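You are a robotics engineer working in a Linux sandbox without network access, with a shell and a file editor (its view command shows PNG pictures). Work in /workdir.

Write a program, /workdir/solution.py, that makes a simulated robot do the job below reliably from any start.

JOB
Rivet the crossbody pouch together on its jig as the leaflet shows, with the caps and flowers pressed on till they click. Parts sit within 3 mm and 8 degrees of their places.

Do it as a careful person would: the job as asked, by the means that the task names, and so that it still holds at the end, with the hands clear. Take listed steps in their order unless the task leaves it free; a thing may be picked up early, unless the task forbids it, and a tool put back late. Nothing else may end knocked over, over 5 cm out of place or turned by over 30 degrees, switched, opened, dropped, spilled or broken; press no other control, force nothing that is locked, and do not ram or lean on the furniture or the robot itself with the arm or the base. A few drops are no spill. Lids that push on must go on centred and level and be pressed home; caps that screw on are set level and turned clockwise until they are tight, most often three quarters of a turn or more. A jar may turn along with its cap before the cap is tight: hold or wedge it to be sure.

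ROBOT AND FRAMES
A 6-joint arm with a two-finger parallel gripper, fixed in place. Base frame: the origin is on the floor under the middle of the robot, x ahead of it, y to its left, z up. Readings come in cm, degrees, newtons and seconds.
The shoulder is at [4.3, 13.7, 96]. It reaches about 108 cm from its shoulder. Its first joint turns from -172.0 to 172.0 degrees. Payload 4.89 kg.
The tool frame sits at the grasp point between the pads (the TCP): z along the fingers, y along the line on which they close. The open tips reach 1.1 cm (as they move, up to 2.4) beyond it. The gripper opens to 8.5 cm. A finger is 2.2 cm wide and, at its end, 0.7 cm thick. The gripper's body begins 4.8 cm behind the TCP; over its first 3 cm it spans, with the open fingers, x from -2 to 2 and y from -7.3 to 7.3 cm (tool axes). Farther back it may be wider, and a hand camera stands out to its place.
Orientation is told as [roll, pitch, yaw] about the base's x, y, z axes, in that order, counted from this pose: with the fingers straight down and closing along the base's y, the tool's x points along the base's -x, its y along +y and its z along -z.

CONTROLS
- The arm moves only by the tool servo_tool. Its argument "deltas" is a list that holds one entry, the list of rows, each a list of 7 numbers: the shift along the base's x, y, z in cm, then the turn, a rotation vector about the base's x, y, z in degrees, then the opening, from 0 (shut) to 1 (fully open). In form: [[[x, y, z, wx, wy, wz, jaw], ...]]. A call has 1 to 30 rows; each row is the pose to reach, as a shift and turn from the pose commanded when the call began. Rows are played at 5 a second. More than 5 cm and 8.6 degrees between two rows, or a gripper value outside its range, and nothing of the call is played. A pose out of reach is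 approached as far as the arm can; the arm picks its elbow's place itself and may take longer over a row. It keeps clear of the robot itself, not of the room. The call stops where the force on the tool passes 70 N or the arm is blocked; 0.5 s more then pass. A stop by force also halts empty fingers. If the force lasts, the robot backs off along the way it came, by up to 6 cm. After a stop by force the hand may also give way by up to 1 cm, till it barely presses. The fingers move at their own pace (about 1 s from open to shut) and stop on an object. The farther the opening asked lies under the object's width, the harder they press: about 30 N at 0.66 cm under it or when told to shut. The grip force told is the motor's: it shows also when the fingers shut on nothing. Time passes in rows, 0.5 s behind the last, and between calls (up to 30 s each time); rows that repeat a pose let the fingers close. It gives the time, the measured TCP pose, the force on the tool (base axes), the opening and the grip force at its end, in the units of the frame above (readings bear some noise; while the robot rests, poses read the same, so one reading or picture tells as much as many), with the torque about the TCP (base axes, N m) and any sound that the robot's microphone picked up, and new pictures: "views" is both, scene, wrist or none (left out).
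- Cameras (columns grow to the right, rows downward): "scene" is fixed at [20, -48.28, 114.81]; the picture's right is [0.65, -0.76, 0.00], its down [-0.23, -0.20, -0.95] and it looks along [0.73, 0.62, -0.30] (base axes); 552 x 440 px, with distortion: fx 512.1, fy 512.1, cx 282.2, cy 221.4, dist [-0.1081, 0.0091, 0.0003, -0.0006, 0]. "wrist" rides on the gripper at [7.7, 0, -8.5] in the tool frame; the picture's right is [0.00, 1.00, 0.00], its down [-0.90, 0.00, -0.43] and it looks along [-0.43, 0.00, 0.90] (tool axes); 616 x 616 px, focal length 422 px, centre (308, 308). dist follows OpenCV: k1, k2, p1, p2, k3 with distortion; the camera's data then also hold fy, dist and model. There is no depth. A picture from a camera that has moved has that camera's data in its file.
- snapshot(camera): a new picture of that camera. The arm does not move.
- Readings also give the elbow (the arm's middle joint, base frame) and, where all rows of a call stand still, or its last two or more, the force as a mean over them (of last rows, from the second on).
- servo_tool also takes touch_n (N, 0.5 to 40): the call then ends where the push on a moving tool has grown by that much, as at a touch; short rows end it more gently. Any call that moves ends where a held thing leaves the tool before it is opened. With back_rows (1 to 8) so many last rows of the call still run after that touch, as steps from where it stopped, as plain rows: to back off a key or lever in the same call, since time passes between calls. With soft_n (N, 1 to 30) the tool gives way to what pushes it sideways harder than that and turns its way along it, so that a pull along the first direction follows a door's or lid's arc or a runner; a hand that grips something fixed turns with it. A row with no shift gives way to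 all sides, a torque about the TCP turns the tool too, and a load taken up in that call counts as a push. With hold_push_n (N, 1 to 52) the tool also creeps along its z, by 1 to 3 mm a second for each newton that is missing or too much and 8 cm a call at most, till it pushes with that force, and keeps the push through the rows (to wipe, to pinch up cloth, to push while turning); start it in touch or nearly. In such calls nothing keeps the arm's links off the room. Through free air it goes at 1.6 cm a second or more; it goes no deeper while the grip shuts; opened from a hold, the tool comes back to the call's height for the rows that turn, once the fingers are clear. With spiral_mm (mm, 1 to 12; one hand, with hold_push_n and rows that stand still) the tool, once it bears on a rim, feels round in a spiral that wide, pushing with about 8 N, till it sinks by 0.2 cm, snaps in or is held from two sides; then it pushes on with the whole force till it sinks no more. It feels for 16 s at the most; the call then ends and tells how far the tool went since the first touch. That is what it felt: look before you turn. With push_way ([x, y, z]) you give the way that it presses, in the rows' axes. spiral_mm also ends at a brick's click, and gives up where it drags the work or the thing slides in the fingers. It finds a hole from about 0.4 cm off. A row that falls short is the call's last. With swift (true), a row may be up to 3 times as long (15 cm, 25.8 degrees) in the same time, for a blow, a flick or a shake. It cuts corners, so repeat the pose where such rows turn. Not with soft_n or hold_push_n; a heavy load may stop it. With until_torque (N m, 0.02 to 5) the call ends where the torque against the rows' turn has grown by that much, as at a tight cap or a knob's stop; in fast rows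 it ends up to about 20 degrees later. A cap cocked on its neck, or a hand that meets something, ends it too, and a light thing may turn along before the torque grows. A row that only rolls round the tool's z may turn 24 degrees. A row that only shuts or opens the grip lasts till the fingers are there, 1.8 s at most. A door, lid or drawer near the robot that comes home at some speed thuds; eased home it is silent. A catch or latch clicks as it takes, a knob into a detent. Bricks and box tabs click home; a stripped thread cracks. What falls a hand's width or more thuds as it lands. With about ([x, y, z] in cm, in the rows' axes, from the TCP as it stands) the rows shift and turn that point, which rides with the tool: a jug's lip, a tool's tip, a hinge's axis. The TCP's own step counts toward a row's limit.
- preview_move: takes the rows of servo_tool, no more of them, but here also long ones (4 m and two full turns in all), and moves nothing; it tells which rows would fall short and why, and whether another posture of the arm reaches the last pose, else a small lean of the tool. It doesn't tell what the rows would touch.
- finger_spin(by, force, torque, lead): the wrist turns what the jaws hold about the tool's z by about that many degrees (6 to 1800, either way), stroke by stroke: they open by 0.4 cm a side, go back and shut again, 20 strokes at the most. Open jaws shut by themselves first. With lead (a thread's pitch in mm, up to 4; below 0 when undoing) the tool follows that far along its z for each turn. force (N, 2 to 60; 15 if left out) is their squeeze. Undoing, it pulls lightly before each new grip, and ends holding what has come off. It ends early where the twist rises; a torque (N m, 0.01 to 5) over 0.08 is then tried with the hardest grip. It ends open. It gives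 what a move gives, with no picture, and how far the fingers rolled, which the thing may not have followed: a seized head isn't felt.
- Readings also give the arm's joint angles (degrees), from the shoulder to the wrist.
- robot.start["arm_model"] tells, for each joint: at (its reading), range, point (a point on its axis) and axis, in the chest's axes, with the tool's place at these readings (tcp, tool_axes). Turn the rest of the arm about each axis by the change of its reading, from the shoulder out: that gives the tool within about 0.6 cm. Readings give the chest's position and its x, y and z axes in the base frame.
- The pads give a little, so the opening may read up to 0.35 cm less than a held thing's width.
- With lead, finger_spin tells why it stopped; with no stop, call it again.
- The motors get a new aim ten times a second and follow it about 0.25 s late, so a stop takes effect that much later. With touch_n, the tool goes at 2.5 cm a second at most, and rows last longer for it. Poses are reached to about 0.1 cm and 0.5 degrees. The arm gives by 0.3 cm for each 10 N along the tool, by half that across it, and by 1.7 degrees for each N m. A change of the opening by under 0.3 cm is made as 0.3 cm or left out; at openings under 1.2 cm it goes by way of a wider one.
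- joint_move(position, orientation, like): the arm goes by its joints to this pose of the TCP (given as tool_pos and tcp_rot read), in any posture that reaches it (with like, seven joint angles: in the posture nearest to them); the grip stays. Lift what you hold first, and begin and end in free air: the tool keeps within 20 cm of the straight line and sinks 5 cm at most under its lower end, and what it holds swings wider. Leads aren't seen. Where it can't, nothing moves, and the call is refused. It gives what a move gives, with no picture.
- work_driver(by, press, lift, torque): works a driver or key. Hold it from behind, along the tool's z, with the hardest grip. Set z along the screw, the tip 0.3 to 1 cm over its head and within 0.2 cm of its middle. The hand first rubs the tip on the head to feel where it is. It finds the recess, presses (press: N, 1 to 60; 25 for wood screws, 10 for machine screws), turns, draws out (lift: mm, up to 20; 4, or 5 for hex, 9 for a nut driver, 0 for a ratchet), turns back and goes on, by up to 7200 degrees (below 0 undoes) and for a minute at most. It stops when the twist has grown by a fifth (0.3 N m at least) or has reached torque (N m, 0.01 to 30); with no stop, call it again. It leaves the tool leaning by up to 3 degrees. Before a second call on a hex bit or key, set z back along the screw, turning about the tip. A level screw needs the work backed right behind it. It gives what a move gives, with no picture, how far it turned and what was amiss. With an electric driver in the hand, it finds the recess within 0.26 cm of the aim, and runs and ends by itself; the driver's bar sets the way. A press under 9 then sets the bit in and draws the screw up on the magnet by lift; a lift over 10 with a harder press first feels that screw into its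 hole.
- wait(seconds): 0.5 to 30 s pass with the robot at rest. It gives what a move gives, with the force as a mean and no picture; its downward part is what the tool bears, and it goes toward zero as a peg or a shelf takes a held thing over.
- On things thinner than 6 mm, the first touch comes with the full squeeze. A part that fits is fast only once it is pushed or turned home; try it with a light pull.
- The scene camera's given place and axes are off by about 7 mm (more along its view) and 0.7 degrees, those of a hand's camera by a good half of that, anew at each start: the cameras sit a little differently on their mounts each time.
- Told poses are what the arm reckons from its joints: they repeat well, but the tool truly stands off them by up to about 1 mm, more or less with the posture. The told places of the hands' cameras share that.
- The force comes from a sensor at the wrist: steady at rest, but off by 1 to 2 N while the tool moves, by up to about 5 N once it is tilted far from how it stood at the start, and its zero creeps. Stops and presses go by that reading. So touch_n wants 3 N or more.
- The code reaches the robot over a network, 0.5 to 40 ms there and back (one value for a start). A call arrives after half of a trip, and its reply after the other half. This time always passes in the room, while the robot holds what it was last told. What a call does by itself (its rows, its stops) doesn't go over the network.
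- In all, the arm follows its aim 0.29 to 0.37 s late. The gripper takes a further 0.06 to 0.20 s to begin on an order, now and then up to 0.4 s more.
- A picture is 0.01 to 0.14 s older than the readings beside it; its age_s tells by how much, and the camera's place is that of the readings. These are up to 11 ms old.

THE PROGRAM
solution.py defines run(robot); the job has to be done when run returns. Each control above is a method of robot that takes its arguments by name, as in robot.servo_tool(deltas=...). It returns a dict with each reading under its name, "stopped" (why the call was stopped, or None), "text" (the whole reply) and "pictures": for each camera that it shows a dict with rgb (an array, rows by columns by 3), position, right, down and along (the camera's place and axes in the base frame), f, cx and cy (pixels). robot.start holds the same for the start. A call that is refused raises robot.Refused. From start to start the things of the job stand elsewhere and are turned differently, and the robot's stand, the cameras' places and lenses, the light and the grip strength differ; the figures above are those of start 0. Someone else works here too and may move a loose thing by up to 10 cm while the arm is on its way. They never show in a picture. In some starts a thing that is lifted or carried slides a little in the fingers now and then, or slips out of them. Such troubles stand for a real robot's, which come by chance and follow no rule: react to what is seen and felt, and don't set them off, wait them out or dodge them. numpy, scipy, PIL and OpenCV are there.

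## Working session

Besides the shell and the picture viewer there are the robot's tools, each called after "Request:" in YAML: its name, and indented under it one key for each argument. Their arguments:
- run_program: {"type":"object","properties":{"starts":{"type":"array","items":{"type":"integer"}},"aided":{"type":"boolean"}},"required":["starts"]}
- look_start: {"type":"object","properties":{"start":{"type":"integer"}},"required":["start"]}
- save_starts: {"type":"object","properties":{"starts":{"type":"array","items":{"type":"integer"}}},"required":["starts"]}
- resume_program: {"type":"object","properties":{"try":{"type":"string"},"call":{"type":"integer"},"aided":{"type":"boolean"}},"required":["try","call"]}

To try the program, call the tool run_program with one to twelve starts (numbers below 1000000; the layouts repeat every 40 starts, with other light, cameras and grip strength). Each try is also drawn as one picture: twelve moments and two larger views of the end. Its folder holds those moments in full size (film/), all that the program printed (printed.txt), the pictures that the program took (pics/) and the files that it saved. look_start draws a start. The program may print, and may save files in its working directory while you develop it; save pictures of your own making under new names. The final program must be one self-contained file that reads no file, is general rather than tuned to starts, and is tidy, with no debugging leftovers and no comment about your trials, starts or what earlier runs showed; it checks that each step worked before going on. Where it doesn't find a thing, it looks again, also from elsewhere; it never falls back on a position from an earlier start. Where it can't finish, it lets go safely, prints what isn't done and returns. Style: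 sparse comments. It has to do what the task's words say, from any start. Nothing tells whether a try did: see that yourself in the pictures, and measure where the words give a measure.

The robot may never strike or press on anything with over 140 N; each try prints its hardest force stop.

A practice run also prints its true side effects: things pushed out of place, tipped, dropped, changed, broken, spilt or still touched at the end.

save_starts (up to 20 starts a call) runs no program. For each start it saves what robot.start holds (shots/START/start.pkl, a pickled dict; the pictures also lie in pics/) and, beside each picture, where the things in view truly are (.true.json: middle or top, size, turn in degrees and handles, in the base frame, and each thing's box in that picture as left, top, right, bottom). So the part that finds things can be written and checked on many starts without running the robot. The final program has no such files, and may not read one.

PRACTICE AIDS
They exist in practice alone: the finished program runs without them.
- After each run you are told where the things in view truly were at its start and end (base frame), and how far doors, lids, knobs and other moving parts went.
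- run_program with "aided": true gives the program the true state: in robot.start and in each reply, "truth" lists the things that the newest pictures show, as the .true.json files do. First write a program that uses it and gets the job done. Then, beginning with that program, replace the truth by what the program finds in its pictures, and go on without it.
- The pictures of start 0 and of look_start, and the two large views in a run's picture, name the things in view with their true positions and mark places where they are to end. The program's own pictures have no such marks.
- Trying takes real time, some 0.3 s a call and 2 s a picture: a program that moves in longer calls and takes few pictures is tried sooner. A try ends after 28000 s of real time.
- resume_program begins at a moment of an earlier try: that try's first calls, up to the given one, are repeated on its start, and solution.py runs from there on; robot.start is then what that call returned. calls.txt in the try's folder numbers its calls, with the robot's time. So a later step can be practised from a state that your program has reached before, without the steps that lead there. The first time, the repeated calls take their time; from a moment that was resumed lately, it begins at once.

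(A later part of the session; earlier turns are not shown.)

```bash
cd /workdir && ls && wc -l src/*.py && cat build.py && cat src/g_job.py | head -520
```

```text
an0.py
an1.py
an2.py
an3.py
an4.py
an5.py
an6.py
build.py
chk.py
dev_tail.py
e.py
e1.py
ed.py
ev.py
exall.py
fixstate.py
lib0.py
lib1.py
mc.py
mc2.py
mont.py
off.py
pics
reach.py
runs
shots
solution.py
src
src_v1
src_v2
src_v3
src_v4
src_v5
src_v6
src_v7
src_v8
st.py
start0
t1.py
t2.py
t3.py
tl.sh
tools_list.py
v.py
x1.py
x2.py
x3.py
x4.py
x5.py
x6.py
x7.py
x8.py
   73 src/a_geom.py
  171 src/b_shapes.py
  219 src/c_vision.py
  232 src/d_find.py
  111 src/e_arm.py
  238 src/f_look.py
  503 src/g_job.py
 1547 total
import glob,sys,base64
src=''.join(open(f).read() for f in sorted(glob.glob('/workdir/src/*.py')))
if 'final' in sys.argv:
    src=''.join(l for l in src.splitlines(True) if '#DEV' not in l).replace(" if 'RESUME' not in globals() else resume_job(robot)","")
else:
    src+=open('/workdir/dev_tail.py').read()
    for a in sys.argv[1:]:
        if ':' in a:
            r,c=a.split(':'); f=glob.glob(f'/workdir/runs/{r}*/state{int(c):03d}.pkl')[0]
            src+='RESUME = %r\n'%base64.b64encode(open(f,'rb').read())
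        else: src+=open(a).read()
compile(src,'s','exec'); open('/workdir/solution.py','w').write(src)
PROBES = np.vstack([np.zeros(3), circle(0.11, 0, n=6)[[3, 0, 2, 5, 4, 1]], circle(0.21, 0, n=10)[[5, 0, 6, 1, 4, 9, 7, 2, 3, 8]]])
AROUND = (0, 30, -30, 60, -60, 90, -90, 120, -120, 150, -150, 180)


class Grip:
    """How the pads take a part: their lowest corner stands low over its foot and back from the
    point. They open to gape and shut on width, or on as little as least. They may end short
    of the depth that a sure hold needs."""

    def __init__(self, point, low, back, width, gape, headings=AROUND, least=None, short=0.0):
        self.point, self.low, self.back = np.array([*point, 0.0]), low, back
        self.width, self.gape, self.headings = width, gape, headings
        self.least, self.short = least or width - 0.3, short

    def tool(self, pose, yaw, lean):
        R, side = leaning(yaw, lean), np.sign(lean)
        corner = self.point + UP * self.low - turn([0, 0, yaw]) @ [side * self.back, 0, 0]
        return pose * Pose(corner - R @ [side * PAD_HALF, 0, tip_reach(self.width)], R)

    def clearance(self, relief, tool):
        return relief.clearance(tool, self.gape, max(self.width, 1.3))


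GRIPS = {POST: Grip((0, 0), 0.45, 0.5, 0.48, 2.0), CAP: Grip((0, 0), 0.13, 0.45, 1.18, 2.3),
         TAB: Grip((2.85, 0), 0.28, 0.45, 1.05, 1.45, (90, -90)),
         **{part: Grip((0, 0), 0.12, 0.95, 2.15, 3.8, (0, 60, -60, 120, -120, 180)) for part in STUDS},
         **{part: Grip(part.centre[:2], 0.33, 0.45, 1.58, 3.0) for part in PANELS}}
BY_RING = Grip((3.3, 0), 0.15, 0.45, 2.85, 3.7, (0, 180))
BY_STEM = Grip((-0.8, 0), 0.11, 0.45, 0.48, 1.6)
RIGHTING = Grip((0, 0), 0.11, 0.0, 1.18, 2.3)
TURNING_OVER = Grip((0, 0), 0.11, -0.3, 2.15, 3.8)
BY_RIM = Grip((0, 0), 0.25, 1.1, 0.85, 1.6)
FELT_FREE, FELT_TOUCH, FELT_SQUEEZE = 3.45, 2.5, 1.6
WAIST = 0.58
DROOP = 3.0


def hang_of(part, grip):
    """How far a held part may reach below the fingertips. A panel can droop from its knob."""
    return grip.low + DROOP * (part in PANELS)


def grips_round(found, frame):
    """Grips that enclose a small part however it lies, with their headings and leans."""
    points = frame.inverse()(found.pose(found.part.solid))
    yaws = sorted(range(-180, 180, 15), key=lambda yaw: abs(wrap(yaw, 90)))
    for lean, yaw in itertools.product((LEAN, 1, -LEAN, 8, -8, 30, -30), yaws):
        along, across, _ = turn([0, 0, yaw]).T
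        if found.part in STUDS and 0.25 < abs(frame.R @ across @ found.pose.R[:, 2]) < 0.85:
            continue  # pinched aslant, a flower tips up
        ends = points[[np.argmin(points @ across), np.argmax(points @ across)]]
        width, span = round(float((ends[1] - ends[0]) @ across), 1), abs((ends[1] - ends[0]) @ along) / 2
        for back, play in itertools.product((0.35, 0.7, 1.1, 1.5, 1.85), (1.0, 0.4)):
            short = max(0.0, 0.31 + (back + span) * np.tan(np.radians(abs(lean))) - ends[:, 2].min())
            if width < 3.4 and span + 0.2 < back < 2 * PAD_HALF - span - 0.2 and short < 0.65:
                yield Grip(ends.mean(axis=0)[:2], 0.11, back, width, width + play, least=0.3, short=short), yaw, lean


class Job(Lookout):
    def __init__(self, robot):
        super().__init__(robot)
        self.lead = np.array([-0.06, 0.0, 0.0])
        self.load = None
        self.unsure = False
        self.barred = []
        self.tried = collections.Counter()

    def can_pick(self, grip, pick, relief, slack):
        return (all(self.arm.reaches(pick.raised(up), slack) for up in (0, 3)) and grip.clearance(relief, pick) > 0.02
                and (pick * self.mount).t[2] > self.jig.t[2] + 1
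                and not any(np.linalg.norm(pick.t - p.t) < 0.4 and np.linalg.norm(turn_of(pick.R @ p.R.T)) < 9 for p in self.barred))

    def plan(self, found, seat):
        """The tool pose that takes a part so that it can go straight to its seat, leaning no more
        than the reach needs, and the part's pose as it is taken."""
        part, grip, arm = found.part, GRIPS[found.part], self.arm
        if found.pose.slant > (12 if part in PANELS else 3.5):
            return None
        poses = [found.pose]
        if part in (POST, CAP, *STUDS):
            nearest = seat.yaw + (wrap(found.pose.yaw - seat.yaw, 60) if part in STUDS else 0)
            poses = [Pose(found.pose.t, yaw=nearest + yaw) for yaw in grip.headings]
        yaws = (0, 12, 24, -12, -24, 45, -45) if part in PANELS else (0,)
        relief = self.relief(self.things)
        for slack, lean, yaw in itertools.product((0.9, 0.4, 0.1), np.arange(LEAN, 48, 2.0), yaws):
            place = grip.tool(seat, self.jig.yaw - seat.yaw + yaw, lean)
            for pose in poses if arm.reaches(place.raised(3), slack) and arm.reaches(place, slack) else ():
                pick = pose * seat.inverse() * place
                if self.can_pick(grip, pick, relief, slack):
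                    print("plan", part.name, slack, lean, yaw, round(pose.yaw), round(grip.clearance(relief, pick), 2))  #DEV
                    return pick, pose
        return None

    def pinch(self, part, grip, pick, pose):
        """Comes down from above, shuts the fingers and lifts. The part's pose in the tool's frame is kept."""
        arm = self.arm
        self.load = part, grip, pick.inverse() * pose
        arm.move(pick.raised(1.0), pick, step=0.5, touch_n=6)
        if arm.tool.t[2] > pick.t[2] + 0.15:
            self.barred.append(pick)
            raise Trouble("something is in the fingers' way")
        arm.grip(FELT_SQUEEZE * (part in STUDS and grip.width > 2))
        held = arm.tool.inverse() * pose
        held.t[1] -= held(grip.point)[1]
        self.load = part, grip, held
        print("grip", part.name, arm.opening, arm.reply["grasp_force"], arm.tool.t - pick.t, arm.force, arm.reply["joint angles"][3])  #DEV
        if not grip.least < arm.opening < grip.width + 0.3:
            arm.grip(grip.gape)
            raise Trouble(f"the fingers missed the {part.name}")
        arm.held_width = arm.opening
        arm.move(arm.aim.raised(1.6), step=0.6)
        if part in PANELS and pose.slant > 1.5:
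            lifted = arm.aim.raised(min(0.25 * pose.slant, 4))
            arm.move(lifted, lifted.turned(turn([0, 0, pose.yaw]) @ pose.R.T, (lifted * held)(grip.point)), step=1.0)

    def take(self, found, seat):
        """Picks up a part so that it can be seated. Where that can't be done, moves it to a better place."""
        part, grip = found.part, GRIPS[found.part]
        plan = self.plan(found, seat)
        if not plan or part is BACK and self.over_jig(found):
            self.rescue(found)
            return False
        self.load = part, grip, plan[0].inverse() * plan[1]
        self.travel(plan[0].raised(3.0), opening=grip.gape, look=True)
        close = refit(self.view().without(self.things), found, 0.5)
        log_fit("close", close, found.pose)  #DEV
        if not seen_well(close):
            partly_hidden = found.examined and close.share > 0.25 and apart(close.place, found.place) < 0.25
            if not partly_hidden:
                self.barred.append(plan[0])
                raise Trouble(f"the {part.name} is not where it was")
            close = found
        plan = self.plan(close, seat)
        if not plan:
            self.rescue(close)
            return False
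        if np.linalg.norm(turn_of(plan[0].R @ self.arm.aim.R.T)) > 8 or apart(plan[0].t, self.arm.aim.t) > 0.5:
            self.arm.move(plan[0].raised(3.0))
        self.pinch(part, grip, *plan)
        return True

    def over_jig(self, found):
        return found.part in PANELS and abs(self.jig.inverse()(found.place)[1]) < 11.5

    def rescues(self, found):
        """Ways to take a part that lies awkwardly: grip, its frame, tool heading and lean, and the
        turn that stands it up."""
        part, pose = found.part, found.pose
        if pose.slant > 50 and part not in PANELS:
            foot = pose(UP * (0.18 if part is POST else 0.38) if part in (POST, CAP) else part.middle)
            frame = Pose([*foot[:2], pose(part.solid)[:, 2].min()], yaw=heading(-pose.R[:, 2]))
            for yaw in ((0,) if pose.slant < 150 else AROUND) if part in (POST, CAP) else ():
                if abs(wrap(frame.yaw + yaw - self.jig.yaw)) < 100:
                    yield RIGHTING, frame * Pose(yaw=yaw), 180, -52, min(pose.slant, 97)
            for yaw, lean in ((180, 1), (0, -1)) if part is POST and 90 < pose.slant < 120 else ():
                yield BY_STEM, frame, yaw, lean, 0
            for yaw in (0, 60, -60) if part in STUDS and pose.slant > 150 else ():
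                yield TURNING_OVER, Pose(frame.t, yaw=self.jig.yaw + wrap(pose.yaw - self.jig.yaw, 60) + yaw), 180, -60, 108
        else:
            frame = Pose(found.place - part.middle, yaw=pose.yaw) if part in (POST, CAP) else pose
            for lean, grip in itertools.product((LEAN, 8, 28, 38, 46, -30, -42), [GRIPS[part]] + [BY_RING] * (part is TAB)):
                for yaw in sorted(grip.headings, key=lambda h: abs(wrap(h + frame.yaw - self.jig.yaw))):
                    if lean <= LEAN or abs(wrap(yaw + frame.yaw - self.jig.yaw)) < 60:
                        yield grip, frame, yaw, lean, 0
        if part not in PANELS:
            yield from ((grip, frame, yaw, lean, 0) for grip, yaw, lean in grips_round(found, frame))

    def rescue(self, found):
        part, relief = found.part, self.relief(self.things)
        ways = [(self.tried[part, grip.width, yaw, lean] + 4 * (up + grip.short), up, grip, frame, yaw, lean, flip)
                for (grip, frame, yaw, lean, flip), up in itertools.product(self.rescues(found), (0.0, 0.15, 0.3))]
        for _, up, grip, frame, yaw, lean, flip in sorted(ways, key=lambda way: way[0]):
            pick = grip.tool(frame, yaw, lean).raised(up)
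            if self.can_pick(grip, pick, relief, 0.1):
                put = self.parking(part, grip, pick.inverse() * frame, flip, found.pose.slant > 50)
                if put:
                    print("RESCUE", part.name, (grip.width, grip.back, round(grip.short, 2)), up, yaw, lean, flip, "to", self.jig.inverse()(put.t))  #DEV
                    self.load = part, grip, pick.inverse() * frame
                    self.tried[part, grip.width, yaw, lean] += 1
                    self.travel(pick.raised(3.0), opening=grip.gape)
                    self.pinch(part, grip, pick, frame)
                    self.tried.clear()
                    self.park(put)
                    return
        if self.refusals(found) > 2:
            raise Unfinished(f"a {part.name} lies where the fingers cannot take it")
        print("NOGRIP", part.name, self.jig.inverse()(found.place), found.pose.slant)  #DEV
        self.awkward.append((part, found.place))
        if part not in PANELS and found.examined:
            self.make_room(found)
        self.look_again(part, found.place)

    def make_room(self, found):
        """Slides a tray a little aside when a part is hemmed in between it and the jig."""
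        side = 1 if self.jig.inverse()(found.place)[1] > 0 else -1
        if side not in self.trays:
            return
        rim = self.trays[side] * Pose((0, -side * (MAT_SIZE[1] / 2 + 0.4), 0))
        shift = min(15.3 - abs(self.jig.inverse()(rim.t)[1]), 3.0)
        relief = self.relief(self.things + [(found.part, found.pose)])
        tools = [BY_RIM.tool(rim * Pose((x, 0, 0)), 0, 1) for x in (0, -1.5, 1.5, -3, 3, -4.5, 4.5)]
        tool = next((tool for tool in tools if self.can_pick(BY_RIM, tool, relief, 0.5)), None)
        if tool and shift > 0.5 and 0 < -side * rim.inverse()(found.place)[1] < 5:
            print("SWEEP", shift, self.jig.inverse()(tool.t))  #DEV
            self.travel(tool.raised(1.5), opening=BY_RIM.gape)
            if self.arm.move(tool, step=0.4, touch_n=5):
                self.arm.grip(0.0)
                self.arm.move(tool.shifted(rim.R[:, 1] * side * shift), step=0.3, touch_n=15)
                print("  swept", self.jig.inverse()(self.arm.tool.t), self.arm.force, self.arm.opening)  #DEV
                self.arm.grip(BY_RIM.gape)
            self.arm.move(self.arm.aim.raised(2.5), step=0.8)
            self.loose = [f for f in self.loose if side * self.jig.inverse()(f.place)[1] < 10]
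            self.survey(side)

    def drag(self, found):
        """Draws a hemmed-in part toward open ground with a light touch of the shut fingertips."""
        relief = self.relief(self.things)
        shift = min(circle(2.5, 0, n=12), key=lambda shift: relief(found.place + shift + circle(1.2, 0) * [[[1]], [[2]]]).mean())
        tool = self.tips_on(np.r_[found.place[:2], found.pose(found.part.solid)[:, 2].max()])
        self.travel(tool.raised(1.0), opening=0.0)
        self.arm.move(tool.raised(-0.6), step=0.15, touch_n=3)
        print("DRAG", shift, self.arm.tool.t - tool.t, self.arm.force)  #DEV
        self.arm.move(self.arm.aim.shifted(shift - UP * 0.15), step=0.3, touch_n=12)
        print("  dragged", self.arm.tool.t - tool.t, self.arm.force)  #DEV
        self.arm.move(self.arm.aim.raised(2.5), step=0.8)

    def parking(self, part, grip, held, flip=0, fallen=False):
        """The tool pose that sets a held part down on a free place in a tray."""
        relief, here = self.relief(self.things), (self.arm.tool * held).t
        corners = part.solid[:, :2]
        margin = 0.3 if part in PANELS else 1.5 if part is TAB else 2.5
        footprint = np.vstack([box(*np.linspace(corners.min(0) - room, corners.max(0) + room, count).T, (0,))
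                               for room, count in ((margin, 16), (margin + 3, 6 if part in PANELS else 0)) if count])
        facing = 90 - heading(held.inverse().R[:, 1])
        yaws = (0,) if part in PANELS else (-90, 90, 0, 180) if part is TAB else (
            (-60, 60, -90, 90) if fallen and not flip else [facing + yaw for yaw in AROUND])
        for yaw in yaws:
            options = []
            for tray in self.trays.values() or [self.jig * Pose((-2, -26, -MAT_UNDER_JIG))]:
                rest = tray * Pose(yaw=yaw) * Pose(-part.middle * [1, 1, 0])
                shifts = box(np.arange(-7, 6, 0.4), np.arange(-11, 11.1, 0.8), (0,))
                bumps = np.mean(np.abs(relief(rest(footprint) + (shifts @ tray.R.T)[:, None]) - self.mat_level), axis=1)
                costs = 2000 * bumps + 2 * shifts[:, 0] + np.linalg.norm(rest.t + shifts @ tray.R.T - here, axis=1)
                options.append((costs.min(), rest.shifted(tray.R @ shifts[np.argmin(costs)])))
            rest = min(options, key=lambda option: option[0])[1]
            put = rest.turned(turn(rest.R[:, 1] * flip), rest(UP * WAIST)) * held.inverse()
            put = put.raised(part.radius - WAIST if flip else 0)
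            put = put.raised(max(0.0, 0.08 - grip.clearance(relief, put)))
            if self.arm.reaches(put, 0.1) and self.arm.reaches(put.raised(3), 0.1):
                return put
        return None

    def park(self, put):
        part, grip, held = self.load
        self.travel(put.raised(0.8), hang=hang_of(part, grip) + (1.4 if part in STUDS else 0.4), step=2.5)
        self.arm.move(put.raised(0.03), step=0.25, touch_n=4)
        self.let_go()
        self.look_again(part, (put * held)(part.middle))

    def let_go(self):
        part, grip, _ = self.load
        self.arm.grip(max(FELT_FREE * (part in STUDS), min(grip.width + 0.7, grip.gape)))
        self.arm.move(self.arm.aim.raised(2.5), step=0.8, look=True)

    def in_hand(self, view):
        """Fits the held part, which may have turned between the pads. Returns the fit and the part's pose."""
        part, grip, held = self.load
        expected, axes = view.tool * held, turn([0, 0, heading(view.tool.R[:, 1]) - 90])
        spread = (0.15, 0.1, 0.08, 1, 3, 2) if part in PANELS else (0.15, 0.04, 0.03, 0.5, 1, 4 if part in STUDS else 1)
        droops = range(0, 25, 6) if part in PANELS else (0,)
        yaws = range(-28, 29, 4) if part in PANELS or part in STUDS else (0,)
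        options = []
        for droop, yaw in sorted(itertools.product(droops, yaws), key=lambda pair: pair[0] + 2 * abs(pair[1])):
            twist = Pose(part.centre, turn([0, -droop, 0]) @ turn([0, 0, yaw])) * Pose(-part.centre)
            if part in STUDS:
                found = fit(view, part.squashed(view.opening / 2.95, yaw), expected, spread, 0.35, axes)
                options.append((found, found.pose * twist))
            else:
                found = fit(view, part, expected * twist, spread, 0.35, axes)
                options.append((found, found.pose))
            if found.share > 0.9:
                break
        return max(options, key=lambda option: option[0].share + option[0].snug)

    def carry(self, step, height):
        """Carries the held part to a height over its seat and sees how it is held. Returns the view without it."""
        part, grip, held = self.load
        way = [(step.seat * held.inverse()).raised(height)]
        u, v, z = self.jig.inverse()(self.arm.aim.t)
        if part not in PANELS and abs(v) > 12:
            way.insert(0, Pose(self.jig([np.clip(u, -1, 9), 9 * np.sign(v), z]), way[0].R))
        self.travel(*way, hang=hang_of(part, grip), step=2.5, look=True)
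        view = self.view()
        found, pose = self.in_hand(view)
        log_fit("hand", found, view.tool * held); print("  twist", wrap(pose.yaw - (view.tool * held).yaw), found.snug)  #DEV
        if max(found.shares[:2]) < 0.5:
            raise Trouble(f"the {part.name} is not held as it should be")
        self.load = part, grip, view.tool.inverse() * pose
        goal = step.seat * self.load[2].inverse()
        shift = np.linalg.norm(pose(grip.point) - (view.tool * held)(grip.point))
        slid = shift > (0.25 if part in STUDS else 0.15) or pose.slant > 4
        turned = np.linalg.norm(turn_of(goal.R @ way[-1].R.T)) > 5
        if slid and part not in PANELS or turned and not (
                self.arm.reaches(goal, 0.1) and self.relief(self.seated).clearance(goal.raised(step.rest), grip.width) > -0.05):
            raise Trouble(f"the {part.name} has slid in the fingers")
        return view.without([(found.part, found.pose)])

    def true_seat(self, view, step):
        if step.mark:
            spread = (0.15, 0.15, 0.01, 0.02, 0.02, 1 if step.mark is POCKET_FACE else 0.02)
            found = fit(view, step.mark, step.mark_at, spread, 0.25)
            log_fit("mark", found, step.mark_at)  #DEV
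            seat = found.pose * step.mark_at.inverse() * step.seat
            if found.share > 0.6 and found.counts[0] > 10 and apart(seat.t, step.seat.t) < 0.3:
                return seat
        return step.seat

    def lower(self, step, held, seat):
        """Lowers the held part onto its seat, feeling about while something is in its way."""
        arm, part = self.arm, step.part
        rest = step.rest + 0.22 * (part in STUDS)  # a squeezed flower's hole is too narrow to go right down
        blocked_at = 0.0
        for offset in PROBES:
            entry = max(step.entry, blocked_at)
            goal = (seat * held.inverse()).shifted(offset + self.lead * (part is POST or part in STUDS))
            start, depth = goal.raised(entry + 0.2), max(entry - 0.45, rest)
            arm.move(start, step=0.4)
            arm.settle(start, held(part.holes), 0.07 if part in PANELS else 0.045)
            miss = arm.tool.t - goal.t  #DEV
            arm.move(arm.aim.raised(depth - entry - 0.25), step=0.15)
            print("  probe", offset, miss, arm.tool.t - goal.t, turn_of(arm.tool.R @ goal.R.T), arm.force)  #DEV
            height = arm.tool.t[2] - goal.t[2]
            if height < max(depth + 0.12, blocked_at - 0.17):
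                if depth > rest:
                    arm.move(arm.aim.raised(rest - depth + 0.05), step=0.2, touch_n=7)
                    print("  laid", arm.tool.t - goal.t, turn_of(arm.tool.R @ goal.R.T), arm.force)  #DEV
                if part is POST and not self.unsure:
                    self.lead = self.lead + 0.3 * offset
                return
            blocked_at = max(blocked_at, height)
        arm.move(start, step=0.4)
        raise Trouble(f"the {step.name} will not go in")

    def push(self, limit):
        """Pushes down, harder by degrees, until a click is heard or the force passes limit."""
        arm = self.arm
        start, clicks = arm.aim, arm.clicks
        way = turn([0, 0, arm.bearing(start)]) @ [-0.08, 0, -1]  # the arm gives outward under the load
        for depth in (1.1, 1.5, 1.9, 2.4):
            if arm.clicks > clicks or arm.force[2] > limit:
                break
            arm.move(start.shifted(way * depth), step=0.2)
            print("  push", depth, arm.tool.t - start.t, arm.force)  #DEV
        arm.move(start, step=0.4)
        return arm.clicks > clicks

    def tips_on(self, point):
        """The tool pose that sets the shut fingertips on a point, as upright as the reach allows."""
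        for lean in range(0, 40, 6):
            R = leaning(self.jig.yaw, lean)
            tool = Pose(point - R @ [PAD_HALF * (lean > 0), 0, tip_reach(0)], R)
            if self.arm.reaches(tool.raised(1.0)):
                break
        return tool

    def press(self, part, pose):
        """Presses a part home with the shut fingertips."""
        arm, goal = self.arm, self.tips_on(pose([0, 0, part.height]))
        self.travel(goal.raised(1.0), opening=0.0)
        arm.settle(goal.raised(1.0), np.zeros((1, 3)), 0.08)
        arm.move(goal, step=0.3)
        print("  tips", arm.tool.t - goal.t, arm.force)  #DEV
        clicked = self.push(27)
        arm.move(arm.aim.raised(2.0), step=0.8)
        return clicked

    def sitting(self, view, part, seat):
        """The pose of a part that is seen to sit on its seat, or None. A flower may be turned on its stud."""
        spread = {POST: (0.2, 0.2, 0.02, 8, 8, 0.1), CAP: (0.2, 0.2, 0.05, 3, 3, 0.1)}.get(part, (0.2, 0.2, 0.1, 2, 2, 4))
        yaws, play, twist = ((0, 20, -20), 0.4, 45) if part in STUDS else ((0,), 0.25, 5.5)
        found = max((fit(view, part, seat * Pose(yaw=yaw), spread, 0.3) for yaw in yaws), key=lambda f: f.snug)
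        log_fit("after", found, seat)  #DEV
        off = found.pose.t - seat.t
        sits = (seen_well(found) and np.hypot(*off[:2]) < play and abs(off[2]) < 0.18
                and found.pose.slant < (1.3 if part in PANELS else 6.5) and abs(wrap(found.pose.yaw - seat.yaw)) < twist)
        if not sits: print("BAD", f"v{_n[0]}", part.name, off, found.pose.slant, wrap(found.pose.yaw - seat.yaw), found.shares[:2])  #DEV
        return found.pose if sits else None

    def confirm(self, part, seat, view):
        return self.sitting(view, part, seat) or self.sitting(self.look_at(seat(part.middle), 18 if part in PANELS else 11, slope=40), part, seat)

    def straighten(self, part, pose, seat):
        """Turns a flower on its stud. Lifted off again, it might take the pouch along."""
        for _ in range(3):
            askew = pose and wrap(pose.yaw - seat.yaw, 60)
            if not askew or abs(askew) < 4:
                break
            print("NOTE straighten", askew)  #DEV
            tool = GRIPS[part].tool(Pose(pose.t, yaw=seat.yaw + askew), 0, LEAN)
            self.travel(tool.raised(1.5), opening=FELT_FREE)
            self.arm.move(tool, step=0.4, touch_n=5)
            self.arm.grip(FELT_TOUCH)
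            print("  light grip", self.arm.opening, self.arm.reply["grasp_force"], self.arm.force)  #DEV
            self.arm.move(self.arm.aim.turned(turn([0, 0, -askew]), pose.t))
            self.let_go()
            pose = self.confirm(part, seat, self.view())
        return pose

    def audit(self):
        """Makes sure that the posts and tabs that nothing holds yet are still in place."""
        done = [step.part for step in self.steps if step.done]
        open_steps = [s for s in self.steps if s.done and (s.part is POST and BACK not in done or s.part is TAB and done.count(CAP) < 2)]
        self.unsure = False
        if open_steps:
            view = self.look_at(np.mean([s.seat.t for s in open_steps], axis=0), 15, slope=36)
            for step in open_steps:
                if not self.confirm(step.part, step.seat, view):
                    step.done = False
                    self.look_again(step.part, step.seat.t)

    def attempt(self, step):
        part = step.part
        found = self.find(part, step.seat.t)
        under = found.place + 0.7 * (found.pose(part.solid) - found.place)
        relief = self.relief([(f.part, f.pose) for f in self.loose if f is not found and f.part in PANELS])
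        if not found.examined and np.abs(relief(under) - self.mat_level).max() > 0.05:
            self.examine(family_of(part), found.place)
            return
        self.loose.remove(found)
        if not self.take(found, step.seat):
            return
        if part in PANELS:
            self.carry(step, CARRY + DROOP - step.seat.t[2] + self.jig.t[2])
        seat = self.true_seat(self.carry(step, step.entry + 0.7), step)
        self.lower(step, self.load[2], seat)
        snaps = part is CAP or part in STUDS
        step.done = part is CAP and self.push(17)
        self.let_go()
        pose = step.done or self.confirm(part, seat.raised(step.rest * snaps), self.view())
        if part in STUDS:
            pose = self.straighten(part, pose, seat.raised(step.rest))
        step.done = bool(step.done or pose and (not snaps or self.press(part, pose)))
        if not step.done:
            self.unsure = True
            self.look_again(part, seat(part.middle))

    def recover(self):
        """Sets down what the fingers hold, or looks for what they have lost."""
        self.unsure = True
        if self.load:
            part, grip, held = self.load
            put = self.arm.held_width and self.parking(part, grip, held)
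            if put:
                self.park(put)
            else:
                spot = (self.arm.tool * held)(part.middle)
                self.release()
                self.look_again(part, spot)

    def release(self):
        """Sets a held part down where it is, and lifts the hand clear."""
        if self.arm.held_width:
            self.arm.held_width = None
            self.arm.move(self.arm.aim.raised(-6.0), step=0.4, touch_n=4)
            self.arm.grip(self.load[1].gape)
        self.arm.move(self.arm.aim.raised(3.0), step=1.0)

    def work(self):
        self.locate_jig()
        attempts, trouble = collections.Counter(), False
        while not all(step.done for step in self.steps):
            step = next(step for step in self.steps if not step.done)
            attempts[step] += 1
            if attempts[step] > 24:
                raise Unfinished(f"the {step.name} would not go into its place")
            if not trouble: log_state(self)  #DEV
            try:
                if trouble:
                    self.recover()
                trouble, self.load = False, None
                if self.unsure and not any(self.over_jig(f) for f in self.loose):
                    self.audit()
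                else:
                    self.attempt(step)
                    self.unsure |= step.done and step in (self.steps[5], self.steps[10])
            except Trouble as reason:
                print("TROUBLE", step.name, reason, f"v{_n[0]}", self.jig.inverse()(self.arm.tool.t), self.arm.opening)  #DEV
                trouble = True
        self.look_at(self.jig([8, 0, 0]), 17)


def run(robot):
    job = Job(robot) if 'RESUME' not in globals() else resume_job(robot)
    try:
        job.work()
    except Exception as reason:
        import traceback; print("NO", traceback.format_exc()[-700:]) if not isinstance(reason, Unfinished) else 0  #DEV
        left = [step.name for step in job.steps if not step.done] if job.steps else ["the whole job"]
        print(f"Not done: {', '.join(left) or 'the last look'} ({reason}).")
        with contextlib.suppress(robot.Refused):
            job.release()
    else:
        print("Done: the pouch is riveted together.")
```

```bash
cd /workdir && cat src/a_geom.py src/e_arm.py src/f_look.py
```

```text
"""Rivets the crossbody pouch together on its jig, in the leaflet's order. Units: cm, degrees, N."""
import collections
import contextlib
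import copy
import functools
import itertools

import cv2
import numpy as np
from scipy.optimize import least_squares
from scipy.spatial.transform import Rotation

UP = np.array([0.0, 0.0, 1.0])
TOOL_DOWN = np.diag([-1.0, 1.0, -1.0])


def turn(vector):
    return Rotation.from_rotvec(np.array(vector, float), degrees=True).as_matrix()


def turn_of(matrix):
    return Rotation.from_matrix(matrix).as_rotvec(degrees=True)


def wrap(angle, period=360.0):
    return (angle + period / 2) % period - period / 2


def heading(vector):
    return float(np.degrees(np.arctan2(vector[1], vector[0])))


def apart(a, b):
    return float(np.hypot(a[0] - b[0], a[1] - b[1]))


def leaning(yaw, lean):
    """Tool axes with the fingertips swung out from straight down by lean, toward yaw."""
    return turn([0, 0, yaw]) @ turn([0, -lean, 0]) @ TOOL_DOWN


class Pose:
    def __init__(self, t=(0, 0, 0), R=None, yaw=0.0):
        self.t = np.array(t, float)
        self.R = turn([0, 0, yaw]) if R is None else R

    def __call__(self, points):
        return np.asarray(points, float) @ self.R.T + self.t

    def __mul__(self, other):
        return Pose(self(other.t), self.R @ other.R)

    def inverse(self):
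        return Pose(-self.R.T @ self.t, self.R.T)

    def shifted(self, by):
        return Pose(self.t + by, self.R)

    def raised(self, by):
        return self.shifted(UP * by)

    def turned(self, R, about):
        return Pose(R @ (self.t - about) + about, R @ self.R)

    @property
    def yaw(self):
        return heading(self.R[:, 0])

    @property
    def slant(self):
        return float(np.degrees(np.arccos(np.clip(self.R[2, 2], -1, 1))))


class Unfinished(Exception):
    """The job cannot go on."""


class Trouble(Exception):
    """Something went amiss that another attempt may put right."""


class Arm:
    """Moves the tool through poses and keeps the newest readings."""

    def __init__(self, robot):
        self.robot, self.clicks, self.held_width = robot, 0, None
        self.read(robot.start)
        self.aim, self.jaw = self.tool, min(self.opening, FULL_OPENING)
        model = robot.start["arm_model"]
        points = np.array(model["point"]) + robot.start["chest position"]
        across, tool_z = np.array(model["axis"][1]), self.tool.R[:, 2]

        def gap(a, b):
            return np.linalg.norm(np.cross(a - b, across))

        self.base = points[0]
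        self.stretch = gap(points[3], points[1]) + gap(points[4], points[3])
        self.hand = np.dot(self.tool.t - points[5], tool_z)
        wrist = self.tool.t - self.hand * tool_z
        self.side, self.crank = np.dot(wrist - self.base, across), gap(wrist, points[4])

    def read(self, reply):
        self.reply = reply
        self.tool = Pose(reply["tool_pos"], Rotation.from_euler("xyz", reply["tcp_rot"], degrees=True).as_matrix() @ TOOL_DOWN)
        self.opening = reply["gripper_width"]
        self.force = np.array(reply.get("mean force", reply["contact_force"]), float)
        self.clicks += any(line.startswith("heard") and ("snap" in line or "click" in line)
                           for line in reply["text"].splitlines())

    def bearing(self, pose):
        """Direction of the arm's plane with the tool at a pose."""
        wrist = pose.t - self.hand * pose.R[:, 2] - self.base
        return heading(wrist) - np.degrees(np.arcsin(np.clip(self.side / np.hypot(*wrist[:2]), -1, 1)))

    def slack(self, pose):
        """How much farther the arm could stretch with the tool at a pose."""
        across = turn([0, 0, self.bearing(pose)])[:, 1]
        crank = np.cross(pose.R[:, 2], across)
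        end = pose.t - self.hand * pose.R[:, 2] - self.crank * crank / np.linalg.norm(crank) - self.side * across
        return self.stretch - np.linalg.norm(end - self.base)

    def wrist_turn(self, pose):
        return wrap(heading(pose.R[:, 1]) - 90 - self.bearing(pose))

    def reaches(self, pose, slack=0.4):
        return self.slack(pose) > slack and abs(self.wrist_turn(pose)) < 171

    def drawn_in(self, pose, slack):
        while self.slack(pose) < slack:
            pose = pose.shifted(turn([0, 0, self.bearing(pose)]) @ [-0.1, 0, 0])
        return pose

    def between(self, a, b, step):
        """Poses from a to b, turning the way round that the wrist allows."""
        swing = self.wrist_turn(b) + self.bearing(b) - self.wrist_turn(a) - self.bearing(a)
        rest = turn_of(turn([0, 0, -swing]) @ b.R @ a.R.T)
        count = int(np.ceil(max(np.linalg.norm(b.t - a.t) / step, (abs(swing) + np.linalg.norm(rest)) / 7.5, 1e-3)))
        return [self.drawn_in(Pose(a.t + (b.t - a.t) * s, turn([0, 0, swing * s]) @ turn(rest * s) @ a.R), 0.05)
                for s in np.arange(1, count + 1) / count]

    def play(self, poses, opening=None, look=False, **options):
        """Plays poses as rows. Returns whether the last one was reached without a stop."""
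        self.jaw = self.jaw if opening is None else opening
        for first in range(0, len(poses), 28):
            rows = np.round([[*(p.t - self.aim.t), *turn_of(p.R @ self.aim.R.T), self.jaw / FULL_OPENING]
                             for p in poses[first:first + 28]], 2)
            views = "wrist" if look and first + 28 >= len(poses) else "none"
            self.read(self.robot.servo_tool(deltas=[rows.tolist()], views=views, **options))
            log_call(self, None)  #DEV
            stopped = self.reply["stopped"] or "out of reach" in self.reply["text"]
            self.aim = self.tool if stopped else Pose(self.aim.t + rows[-1, :3], turn(rows[-1, 3:6]) @ self.aim.R)
            if self.held_width and self.opening < self.held_width - 0.3:
                self.held_width = None
                raise Trouble("the part left the fingers")
            if stopped:
                return False
        return True

    def move(self, *way, step=4.0, **options):
        poses = []
        for pose in way:
            poses += self.between(poses[-1] if poses else self.aim, pose, step)
        reached = self.play(poses + poses[-1:], **options)
        if reached and np.linalg.norm(self.tool.t - self.aim.t) < 0.15:
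            drift = turn(0.25 * turn_of(self.tool.R @ self.aim.R.T))
            self.aim = Pose(self.aim.t + 0.25 * (self.tool.t - self.aim.t), drift @ self.aim.R)
        return reached

    def settle(self, pose, points, within):
        """Comes to a pose afresh until these points, which ride with the tool, read as in place."""
        for attempt in range(7):
            miss = self.tool(points) - pose(points)
            if np.hypot(miss[:, 0], miss[:, 1]).max() < within * (1 + attempt / 8) and np.abs(miss[:, 2]).max() < 0.2:
                return
            aside = pose.shifted(turn([0, 0, 100 * attempt]) @ [0.2, 0.15, 0.1])
            if np.ptp(miss, axis=0).max() > within / 2:
                aside = aside.turned(turn([0, 0, 1.5 * (-1) ** attempt]), aside.t)
            self.move(aside, aside, pose, step=1.0)

    def grip(self, opening):
        self.held_width = None
        self.play([self.aim] * 3, opening)


LEAN = 18.0
CARRY = 2.3


class Step:
    """A part and its seat on the jig. Over the seat, it meets its mate at the height entry and comes
    to rest at the height rest. The mark is a part that shows where the seat truly is."""

    def __init__(self, name, part, seat, entry, rest=0.0, mark=None, mark_at=None):
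        self.name, self.part, self.seat, self.entry, self.rest = name, part, seat, entry, rest
        self.mark, self.mark_at = mark, mark_at
        self.done = False


def leaflet(jig):
    posts = [jig * Pose(socket - UP * SOCKET_DEPTH) for socket in SOCKETS]
    tip = POST.height - SOCKET_DEPTH
    for n, post in enumerate(posts, 1):
        yield Step(f"post {n}", POST, post, SOCKET_DEPTH, 0.0, RING, post.raised(SOCKET_DEPTH))
    for layer, part in enumerate(PANELS):
        yield Step(part.name, part, jig.raised(layer * SHEET), tip - layer * SHEET)
    for name, socket, post, yaw in zip(("left tab", "right tab"), SOCKETS, posts, (90, -90)):
        yield Step(name, TAB, jig * Pose(socket + UP * 2 * SHEET, yaw=yaw), tip - 2 * SHEET, 0.05, POST_TIP, post)
    for n, (socket, post) in enumerate(zip(SOCKETS, posts), 1):
        yield Step(f"cap {n}", CAP, jig * Pose(socket + UP * CAP_SEAT), tip - CAP_SEAT, 0.15, POST_TIP, post)
    pocket = jig.raised(2 * SHEET + FACING)
    for part, stud in STUDS.items():
        yield Step(part.name, part, pocket * Pose(stud), STUD_HEIGHT, 0.1, POCKET_FACE, pocket)


class Lookout:
    """Finds the jig, the trays and the loose parts with the wrist camera."""

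    def __init__(self, robot):
        self.arm = Arm(robot)
        picture = robot.start["pictures"]["wrist"]
        self.told_mount = self.mount = self.arm.tool.inverse() * Pose(picture["position"], self.axes(picture))
        self.balance = np.ones(3)
        self.jig = None
        self.trays = {}
        self.loose = []
        self.awkward = []
        self.steps = []

    @property
    def seated(self):
        return [(step.part, step.seat) for step in self.steps if step.done]

    @property
    def mat_level(self):
        return self.jig.t[2] - MAT_UNDER_JIG

    @staticmethod
    def axes(picture):
        return Rotation.from_matrix(np.c_[picture["right"], picture["down"], picture["along"]]).as_matrix()

    def view(self):
        arm = self.arm
        picture = arm.reply["pictures"].get("wrist") or arm.robot.snapshot(camera="wrist")["pictures"]["wrist"]
        tool = Pose(arm.tool.t, self.axes(picture) @ self.told_mount.R.T)
        view = View(picture, tool, self.mount, arm.opening, self.balance)
        log_view(self, view)  #DEV
        return view

    def travel(self, *way, hang=0.3, step=4.0, **options):
        """Rises clear of the work, passes over the given poses and comes down at the last."""
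        def clear(pose):
            tip = pose([[x, 0, tip_reach(1.3)] for x in (-PAD_HALF, PAD_HALF)])[:, 2].min()
            return pose.raised(max(0.0, self.jig.t[2] + CARRY + hang - tip))

        if not self.arm.move(*map(clear, (self.arm.aim, *way)), way[-1], step=step, **options):
            raise Trouble("the arm was stopped on its way")

    def look_at(self, point, height, yaw=0.0, lean=15.0, slope=30.0):
        """A view of a point from height above it, along a line that slopes this far from plumb."""
        R = leaning(yaw, lean)
        camera = point + turn([0, 0, yaw]) @ [-height * np.tan(np.radians(slope)), 0, height]
        self.travel(self.arm.drawn_in(Pose(camera - R @ self.mount.t, R), 0.8), opening=FULL_OPENING, look=True)
        return self.view()

    def locate_jig(self):
        arm = self.arm
        level = max(arm.tool.t[2], arm.base[2] + 8)
        for ahead, left in ((62, 15), (62, -10), (62, 40), (48, 15), (48, -20), (48, 45), (62, 5), (62, 28)):
            arm.move(Pose([arm.base[0] + ahead, left, level], leaning(0, 12)), opening=FULL_OPENING, look=True)
            self.jig = find_jig(self.view())
            if self.jig and self.calibrate():
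                self.steps = list(leaflet(self.jig))
                return
        raise Unfinished("the jig was not found")

    def calibrate(self):
        """Solves for the camera's mount and the jig's pose from the socket rings, seen from several sides."""
        sights = []
        for u, height, yaw, lean, slope in ((6.5, 17, 0, 12, 30), (5, 16, 65, 14, 33), (5, 16, -65, 14, 33),
                                            (6.5, 13, 0, 32, 48), (5, 14, 0, 0, 20)):
            view = self.look_at(self.jig([u, 0, 0]), height, yaw, lean, slope)
            if not sights:
                plate = view.project(self.jig(box(np.arange(2, 12), np.arange(-2.5, 3), (0,))))
                grey = np.array([np.median(view.sample(c, plate)) for c in cv2.split(view.rgb)])
                self.balance = grey.mean() / grey
                view = self.view()
            for pixel in find_rings(view, self.jig.t[2]):
                gaps = [apart(self.jig(s), view.on_plane(pixel, self.jig.t[2])) for s in SOCKETS]
                if min(gaps) < 1.9:
                    sights.append((view, SOCKETS[np.argmin(gaps)], pixel))
        if len(sights) < 14:
            return False

        def solved(x):
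            return self.told_mount * Pose(x[:3], turn(x[3:6])), Pose(x[6:9], yaw=x[9])

        def misses(x):
            mount, jig = solved(x)
            for view, _, _ in sights:
                view.camera = view.tool * mount
            gaps = [(view.on_plane(pixel, jig.t[2]) - jig(socket))[:2] for view, socket, pixel in sights]
            return np.r_[np.concatenate(gaps), 0.02 * x[:6]]

        result = least_squares(misses, np.r_[np.zeros(6), self.jig.t, self.jig.yaw], loss="soft_l1", f_scale=0.03)
        print("calib", len(sights), result.x, result.fun.std(), self.balance)  #DEV
        if np.median(np.abs(result.fun)) > 0.05:
            return False
        self.mount, self.jig = solved(result.x)
        return True

    def wanted(self, part):
        return any(step.part is part and not step.done for step in self.steps)

    def relief(self, things):
        solids = [tray(solid) for tray in self.trays.values() for solid in TRAY_SOLIDS]
        return Relief(self.jig, solids + [pose(piece) for part, pose in things for piece in part.pieces])

    @property
    def things(self):
        return self.seated + [(f.part, f.pose) for f in self.loose]

    @property
    def panels(self):
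        return [(part, pose) for part, pose in self.things if part in PANELS]

    def note(self, view):
        """Updates what lies loose from a view. Returns the odd spots in it."""
        relief = self.relief([(part, pose) for part, pose in self.seated if part in PANELS])

        def ground(spot):
            u, v, _ = self.jig.inverse()(spot)
            return float(np.sort(relief(spot + circle(0.7, 0, n=8)))[2]) if -16 < u < 21.5 and abs(v) < 58 else None

        def still_there(f):
            if f.examined or view.sample(view.free, view.project(f.pose(f.part.solid))).min() < 0.99:
                return True
            again = refit(view, f, 0.3)
            return seen_well(again) and apart(again.place, f.place) < 0.3

        self.loose = list(filter(still_there, self.loose))
        found, odd = find_parts(view.without(self.things), ground, self.mat_level)
        odd = [(family, spot) for family, spot in odd
               if not any(f.part in family and apart(f.place, spot) < (3 if family is PANELS else 0.8) for f in self.loose)]
        self.loose += [f for f in found if self.wanted(f.part)
                       and not any(g.part is f.part and apart(f.place, g.place) < 1 for g in self.loose)]
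        print("note", f"v{_n[0]}", [(f.part.name[:1] + f.part.name.split()[1][:2], *np.round(self.jig.inverse()(f.place)[:2], 1).tolist()) for f in found], "odd", [(fam[0].name, *np.round(self.jig.inverse()(s)[:2], 1).tolist()) for fam, s in odd])  #DEV
        return odd

    def survey(self, side):
        """Looks over the tray on one side of the jig and measures where it stands."""
        middle = self.trays[side].t if side in self.trays else self.jig([1, 29 * side, -1])
        for _ in range(3):
            view = self.look_at(middle, 22, slope=38)
            mats = [view.on_plane(p, self.mat_level) for p in view.blobs(view["green"] > 0.04, self.mat_level, 20, 1000)]
            mats = [spots for spots in mats if self.jig.inverse()(spots.mean(axis=0))[1] * side > 10]
            if not mats:
                break
            centre, size, angle = cv2.minAreaRect(np.float32(np.vstack(mats)[:, :2]))
            middle = np.array([*centre, self.mat_level])
            if np.abs(np.sort(size) - MAT_SIZE).max() < 0.6:
                self.trays[side] = Pose(middle, yaw=wrap(angle + 90 * (size[0] > size[1]), 180)) * Pose((-0.08, 0, 0))
                break
            print("NOTRAY", size)  #DEV
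            if side in self.trays and apart(middle, self.trays[side].t) < 1.5:
                break
        return self.note(view)

    def examine(self, family, spot):
        """Looks at a spot from three sides, to tell what lies there and how."""
        big = family is PANELS
        self.loose = [f for f in self.loose if f.part not in family or apart(f.place, spot) > (3 if big else 1)]
        views = [self.look_at(spot, 20 if big else 12, yaw, LEAN, 40).without(self.things) for yaw in (0, 55, -55)]
        strays = find_strays(views, family, list(filter(self.wanted, family)), spot, self.relief(self.panels))
        for found in strays:
            found.examined = True
            self.loose = [f for f in self.loose if f.part is not found.part or apart(f.place, found.place) > 1] + [found]
        print("EXAMINED", f"v{_n[0]}", family[0].name, self.jig.inverse()(spot), [(found.part.name, self.jig.inverse()(found.pose.t), round(found.pose.slant), round(found.pose.yaw), round(float(found.worth), 2)) for found in strays])  #DEV

    def look_again(self, part, spot):
        """After a mishap with a part, finds out what has changed round a spot."""
        before, side = list(self.loose), self.jig.inverse()(spot)[1]
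        if abs(side) > 6 or part in PANELS:
            self.survey(1 if side > 0 else -1)
        odd = self.note(self.look_at(np.r_[spot[:2], self.jig.t[2]], 24 if part in PANELS else 18, slope=36))
        moved = [(family_of(f.part), f.place) for f in self.loose if f not in before]
        tried = []
        for family, place in sorted(moved + odd, key=lambda pair: apart(pair[1], spot)):
            seen = any(f.examined and f.part in family and apart(f.place, place) < max(f.part.radius, 1) for f in self.loose)
            seen |= any(other is family and apart(place, there) < 1.5 for other, there in tried)
            if apart(place, spot) < 13 and not seen and len(tried) < 4 and (family is not PANELS or part in PANELS):
                tried.append((family, place))
                self.examine(family, place)

    def search(self, part):
        """Looks farther and farther afield until a loose part of this kind is known."""
        home = 1 if part in (BACK, TALL) else -1
        dismissed = []
        for place in (home, (7, 0), (-4, 13), (9, 18), (-4, 36), (9, 38), -home, (-4, -4), (9, -16), (-4, -18), (3, 48)):
            if self.known(part):
                break
            odd = self.survey(place) if place in (1, -1) else self.note(self.look_at(self.jig([place[0], place[1] * home, -1]), 20, slope=36))
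            for family, spot in odd:
                if part in family and not self.known(part) and all(apart(spot, s) > 1.5 for s in dismissed):
                    dismissed.append(spot)
                    self.examine(family, spot)
        return self.known(part)

    def known(self, part):
        return [f for f in self.loose if f.part is part]

    def find(self, part, near):
        """The loose part of a kind that is nearest to a point."""
        if not self.search(part):
            self.loose = []
            if not self.search(part):
                raise Unfinished(f"no {part.name} could be found")
        return min(self.known(part), key=lambda f: (self.refusals(f), not f.examined, apart(f.place, near)))

    def refusals(self, found):
        return sum(part is found.part and apart(place, found.place) < 0.6 for part, place in self.awkward)
```

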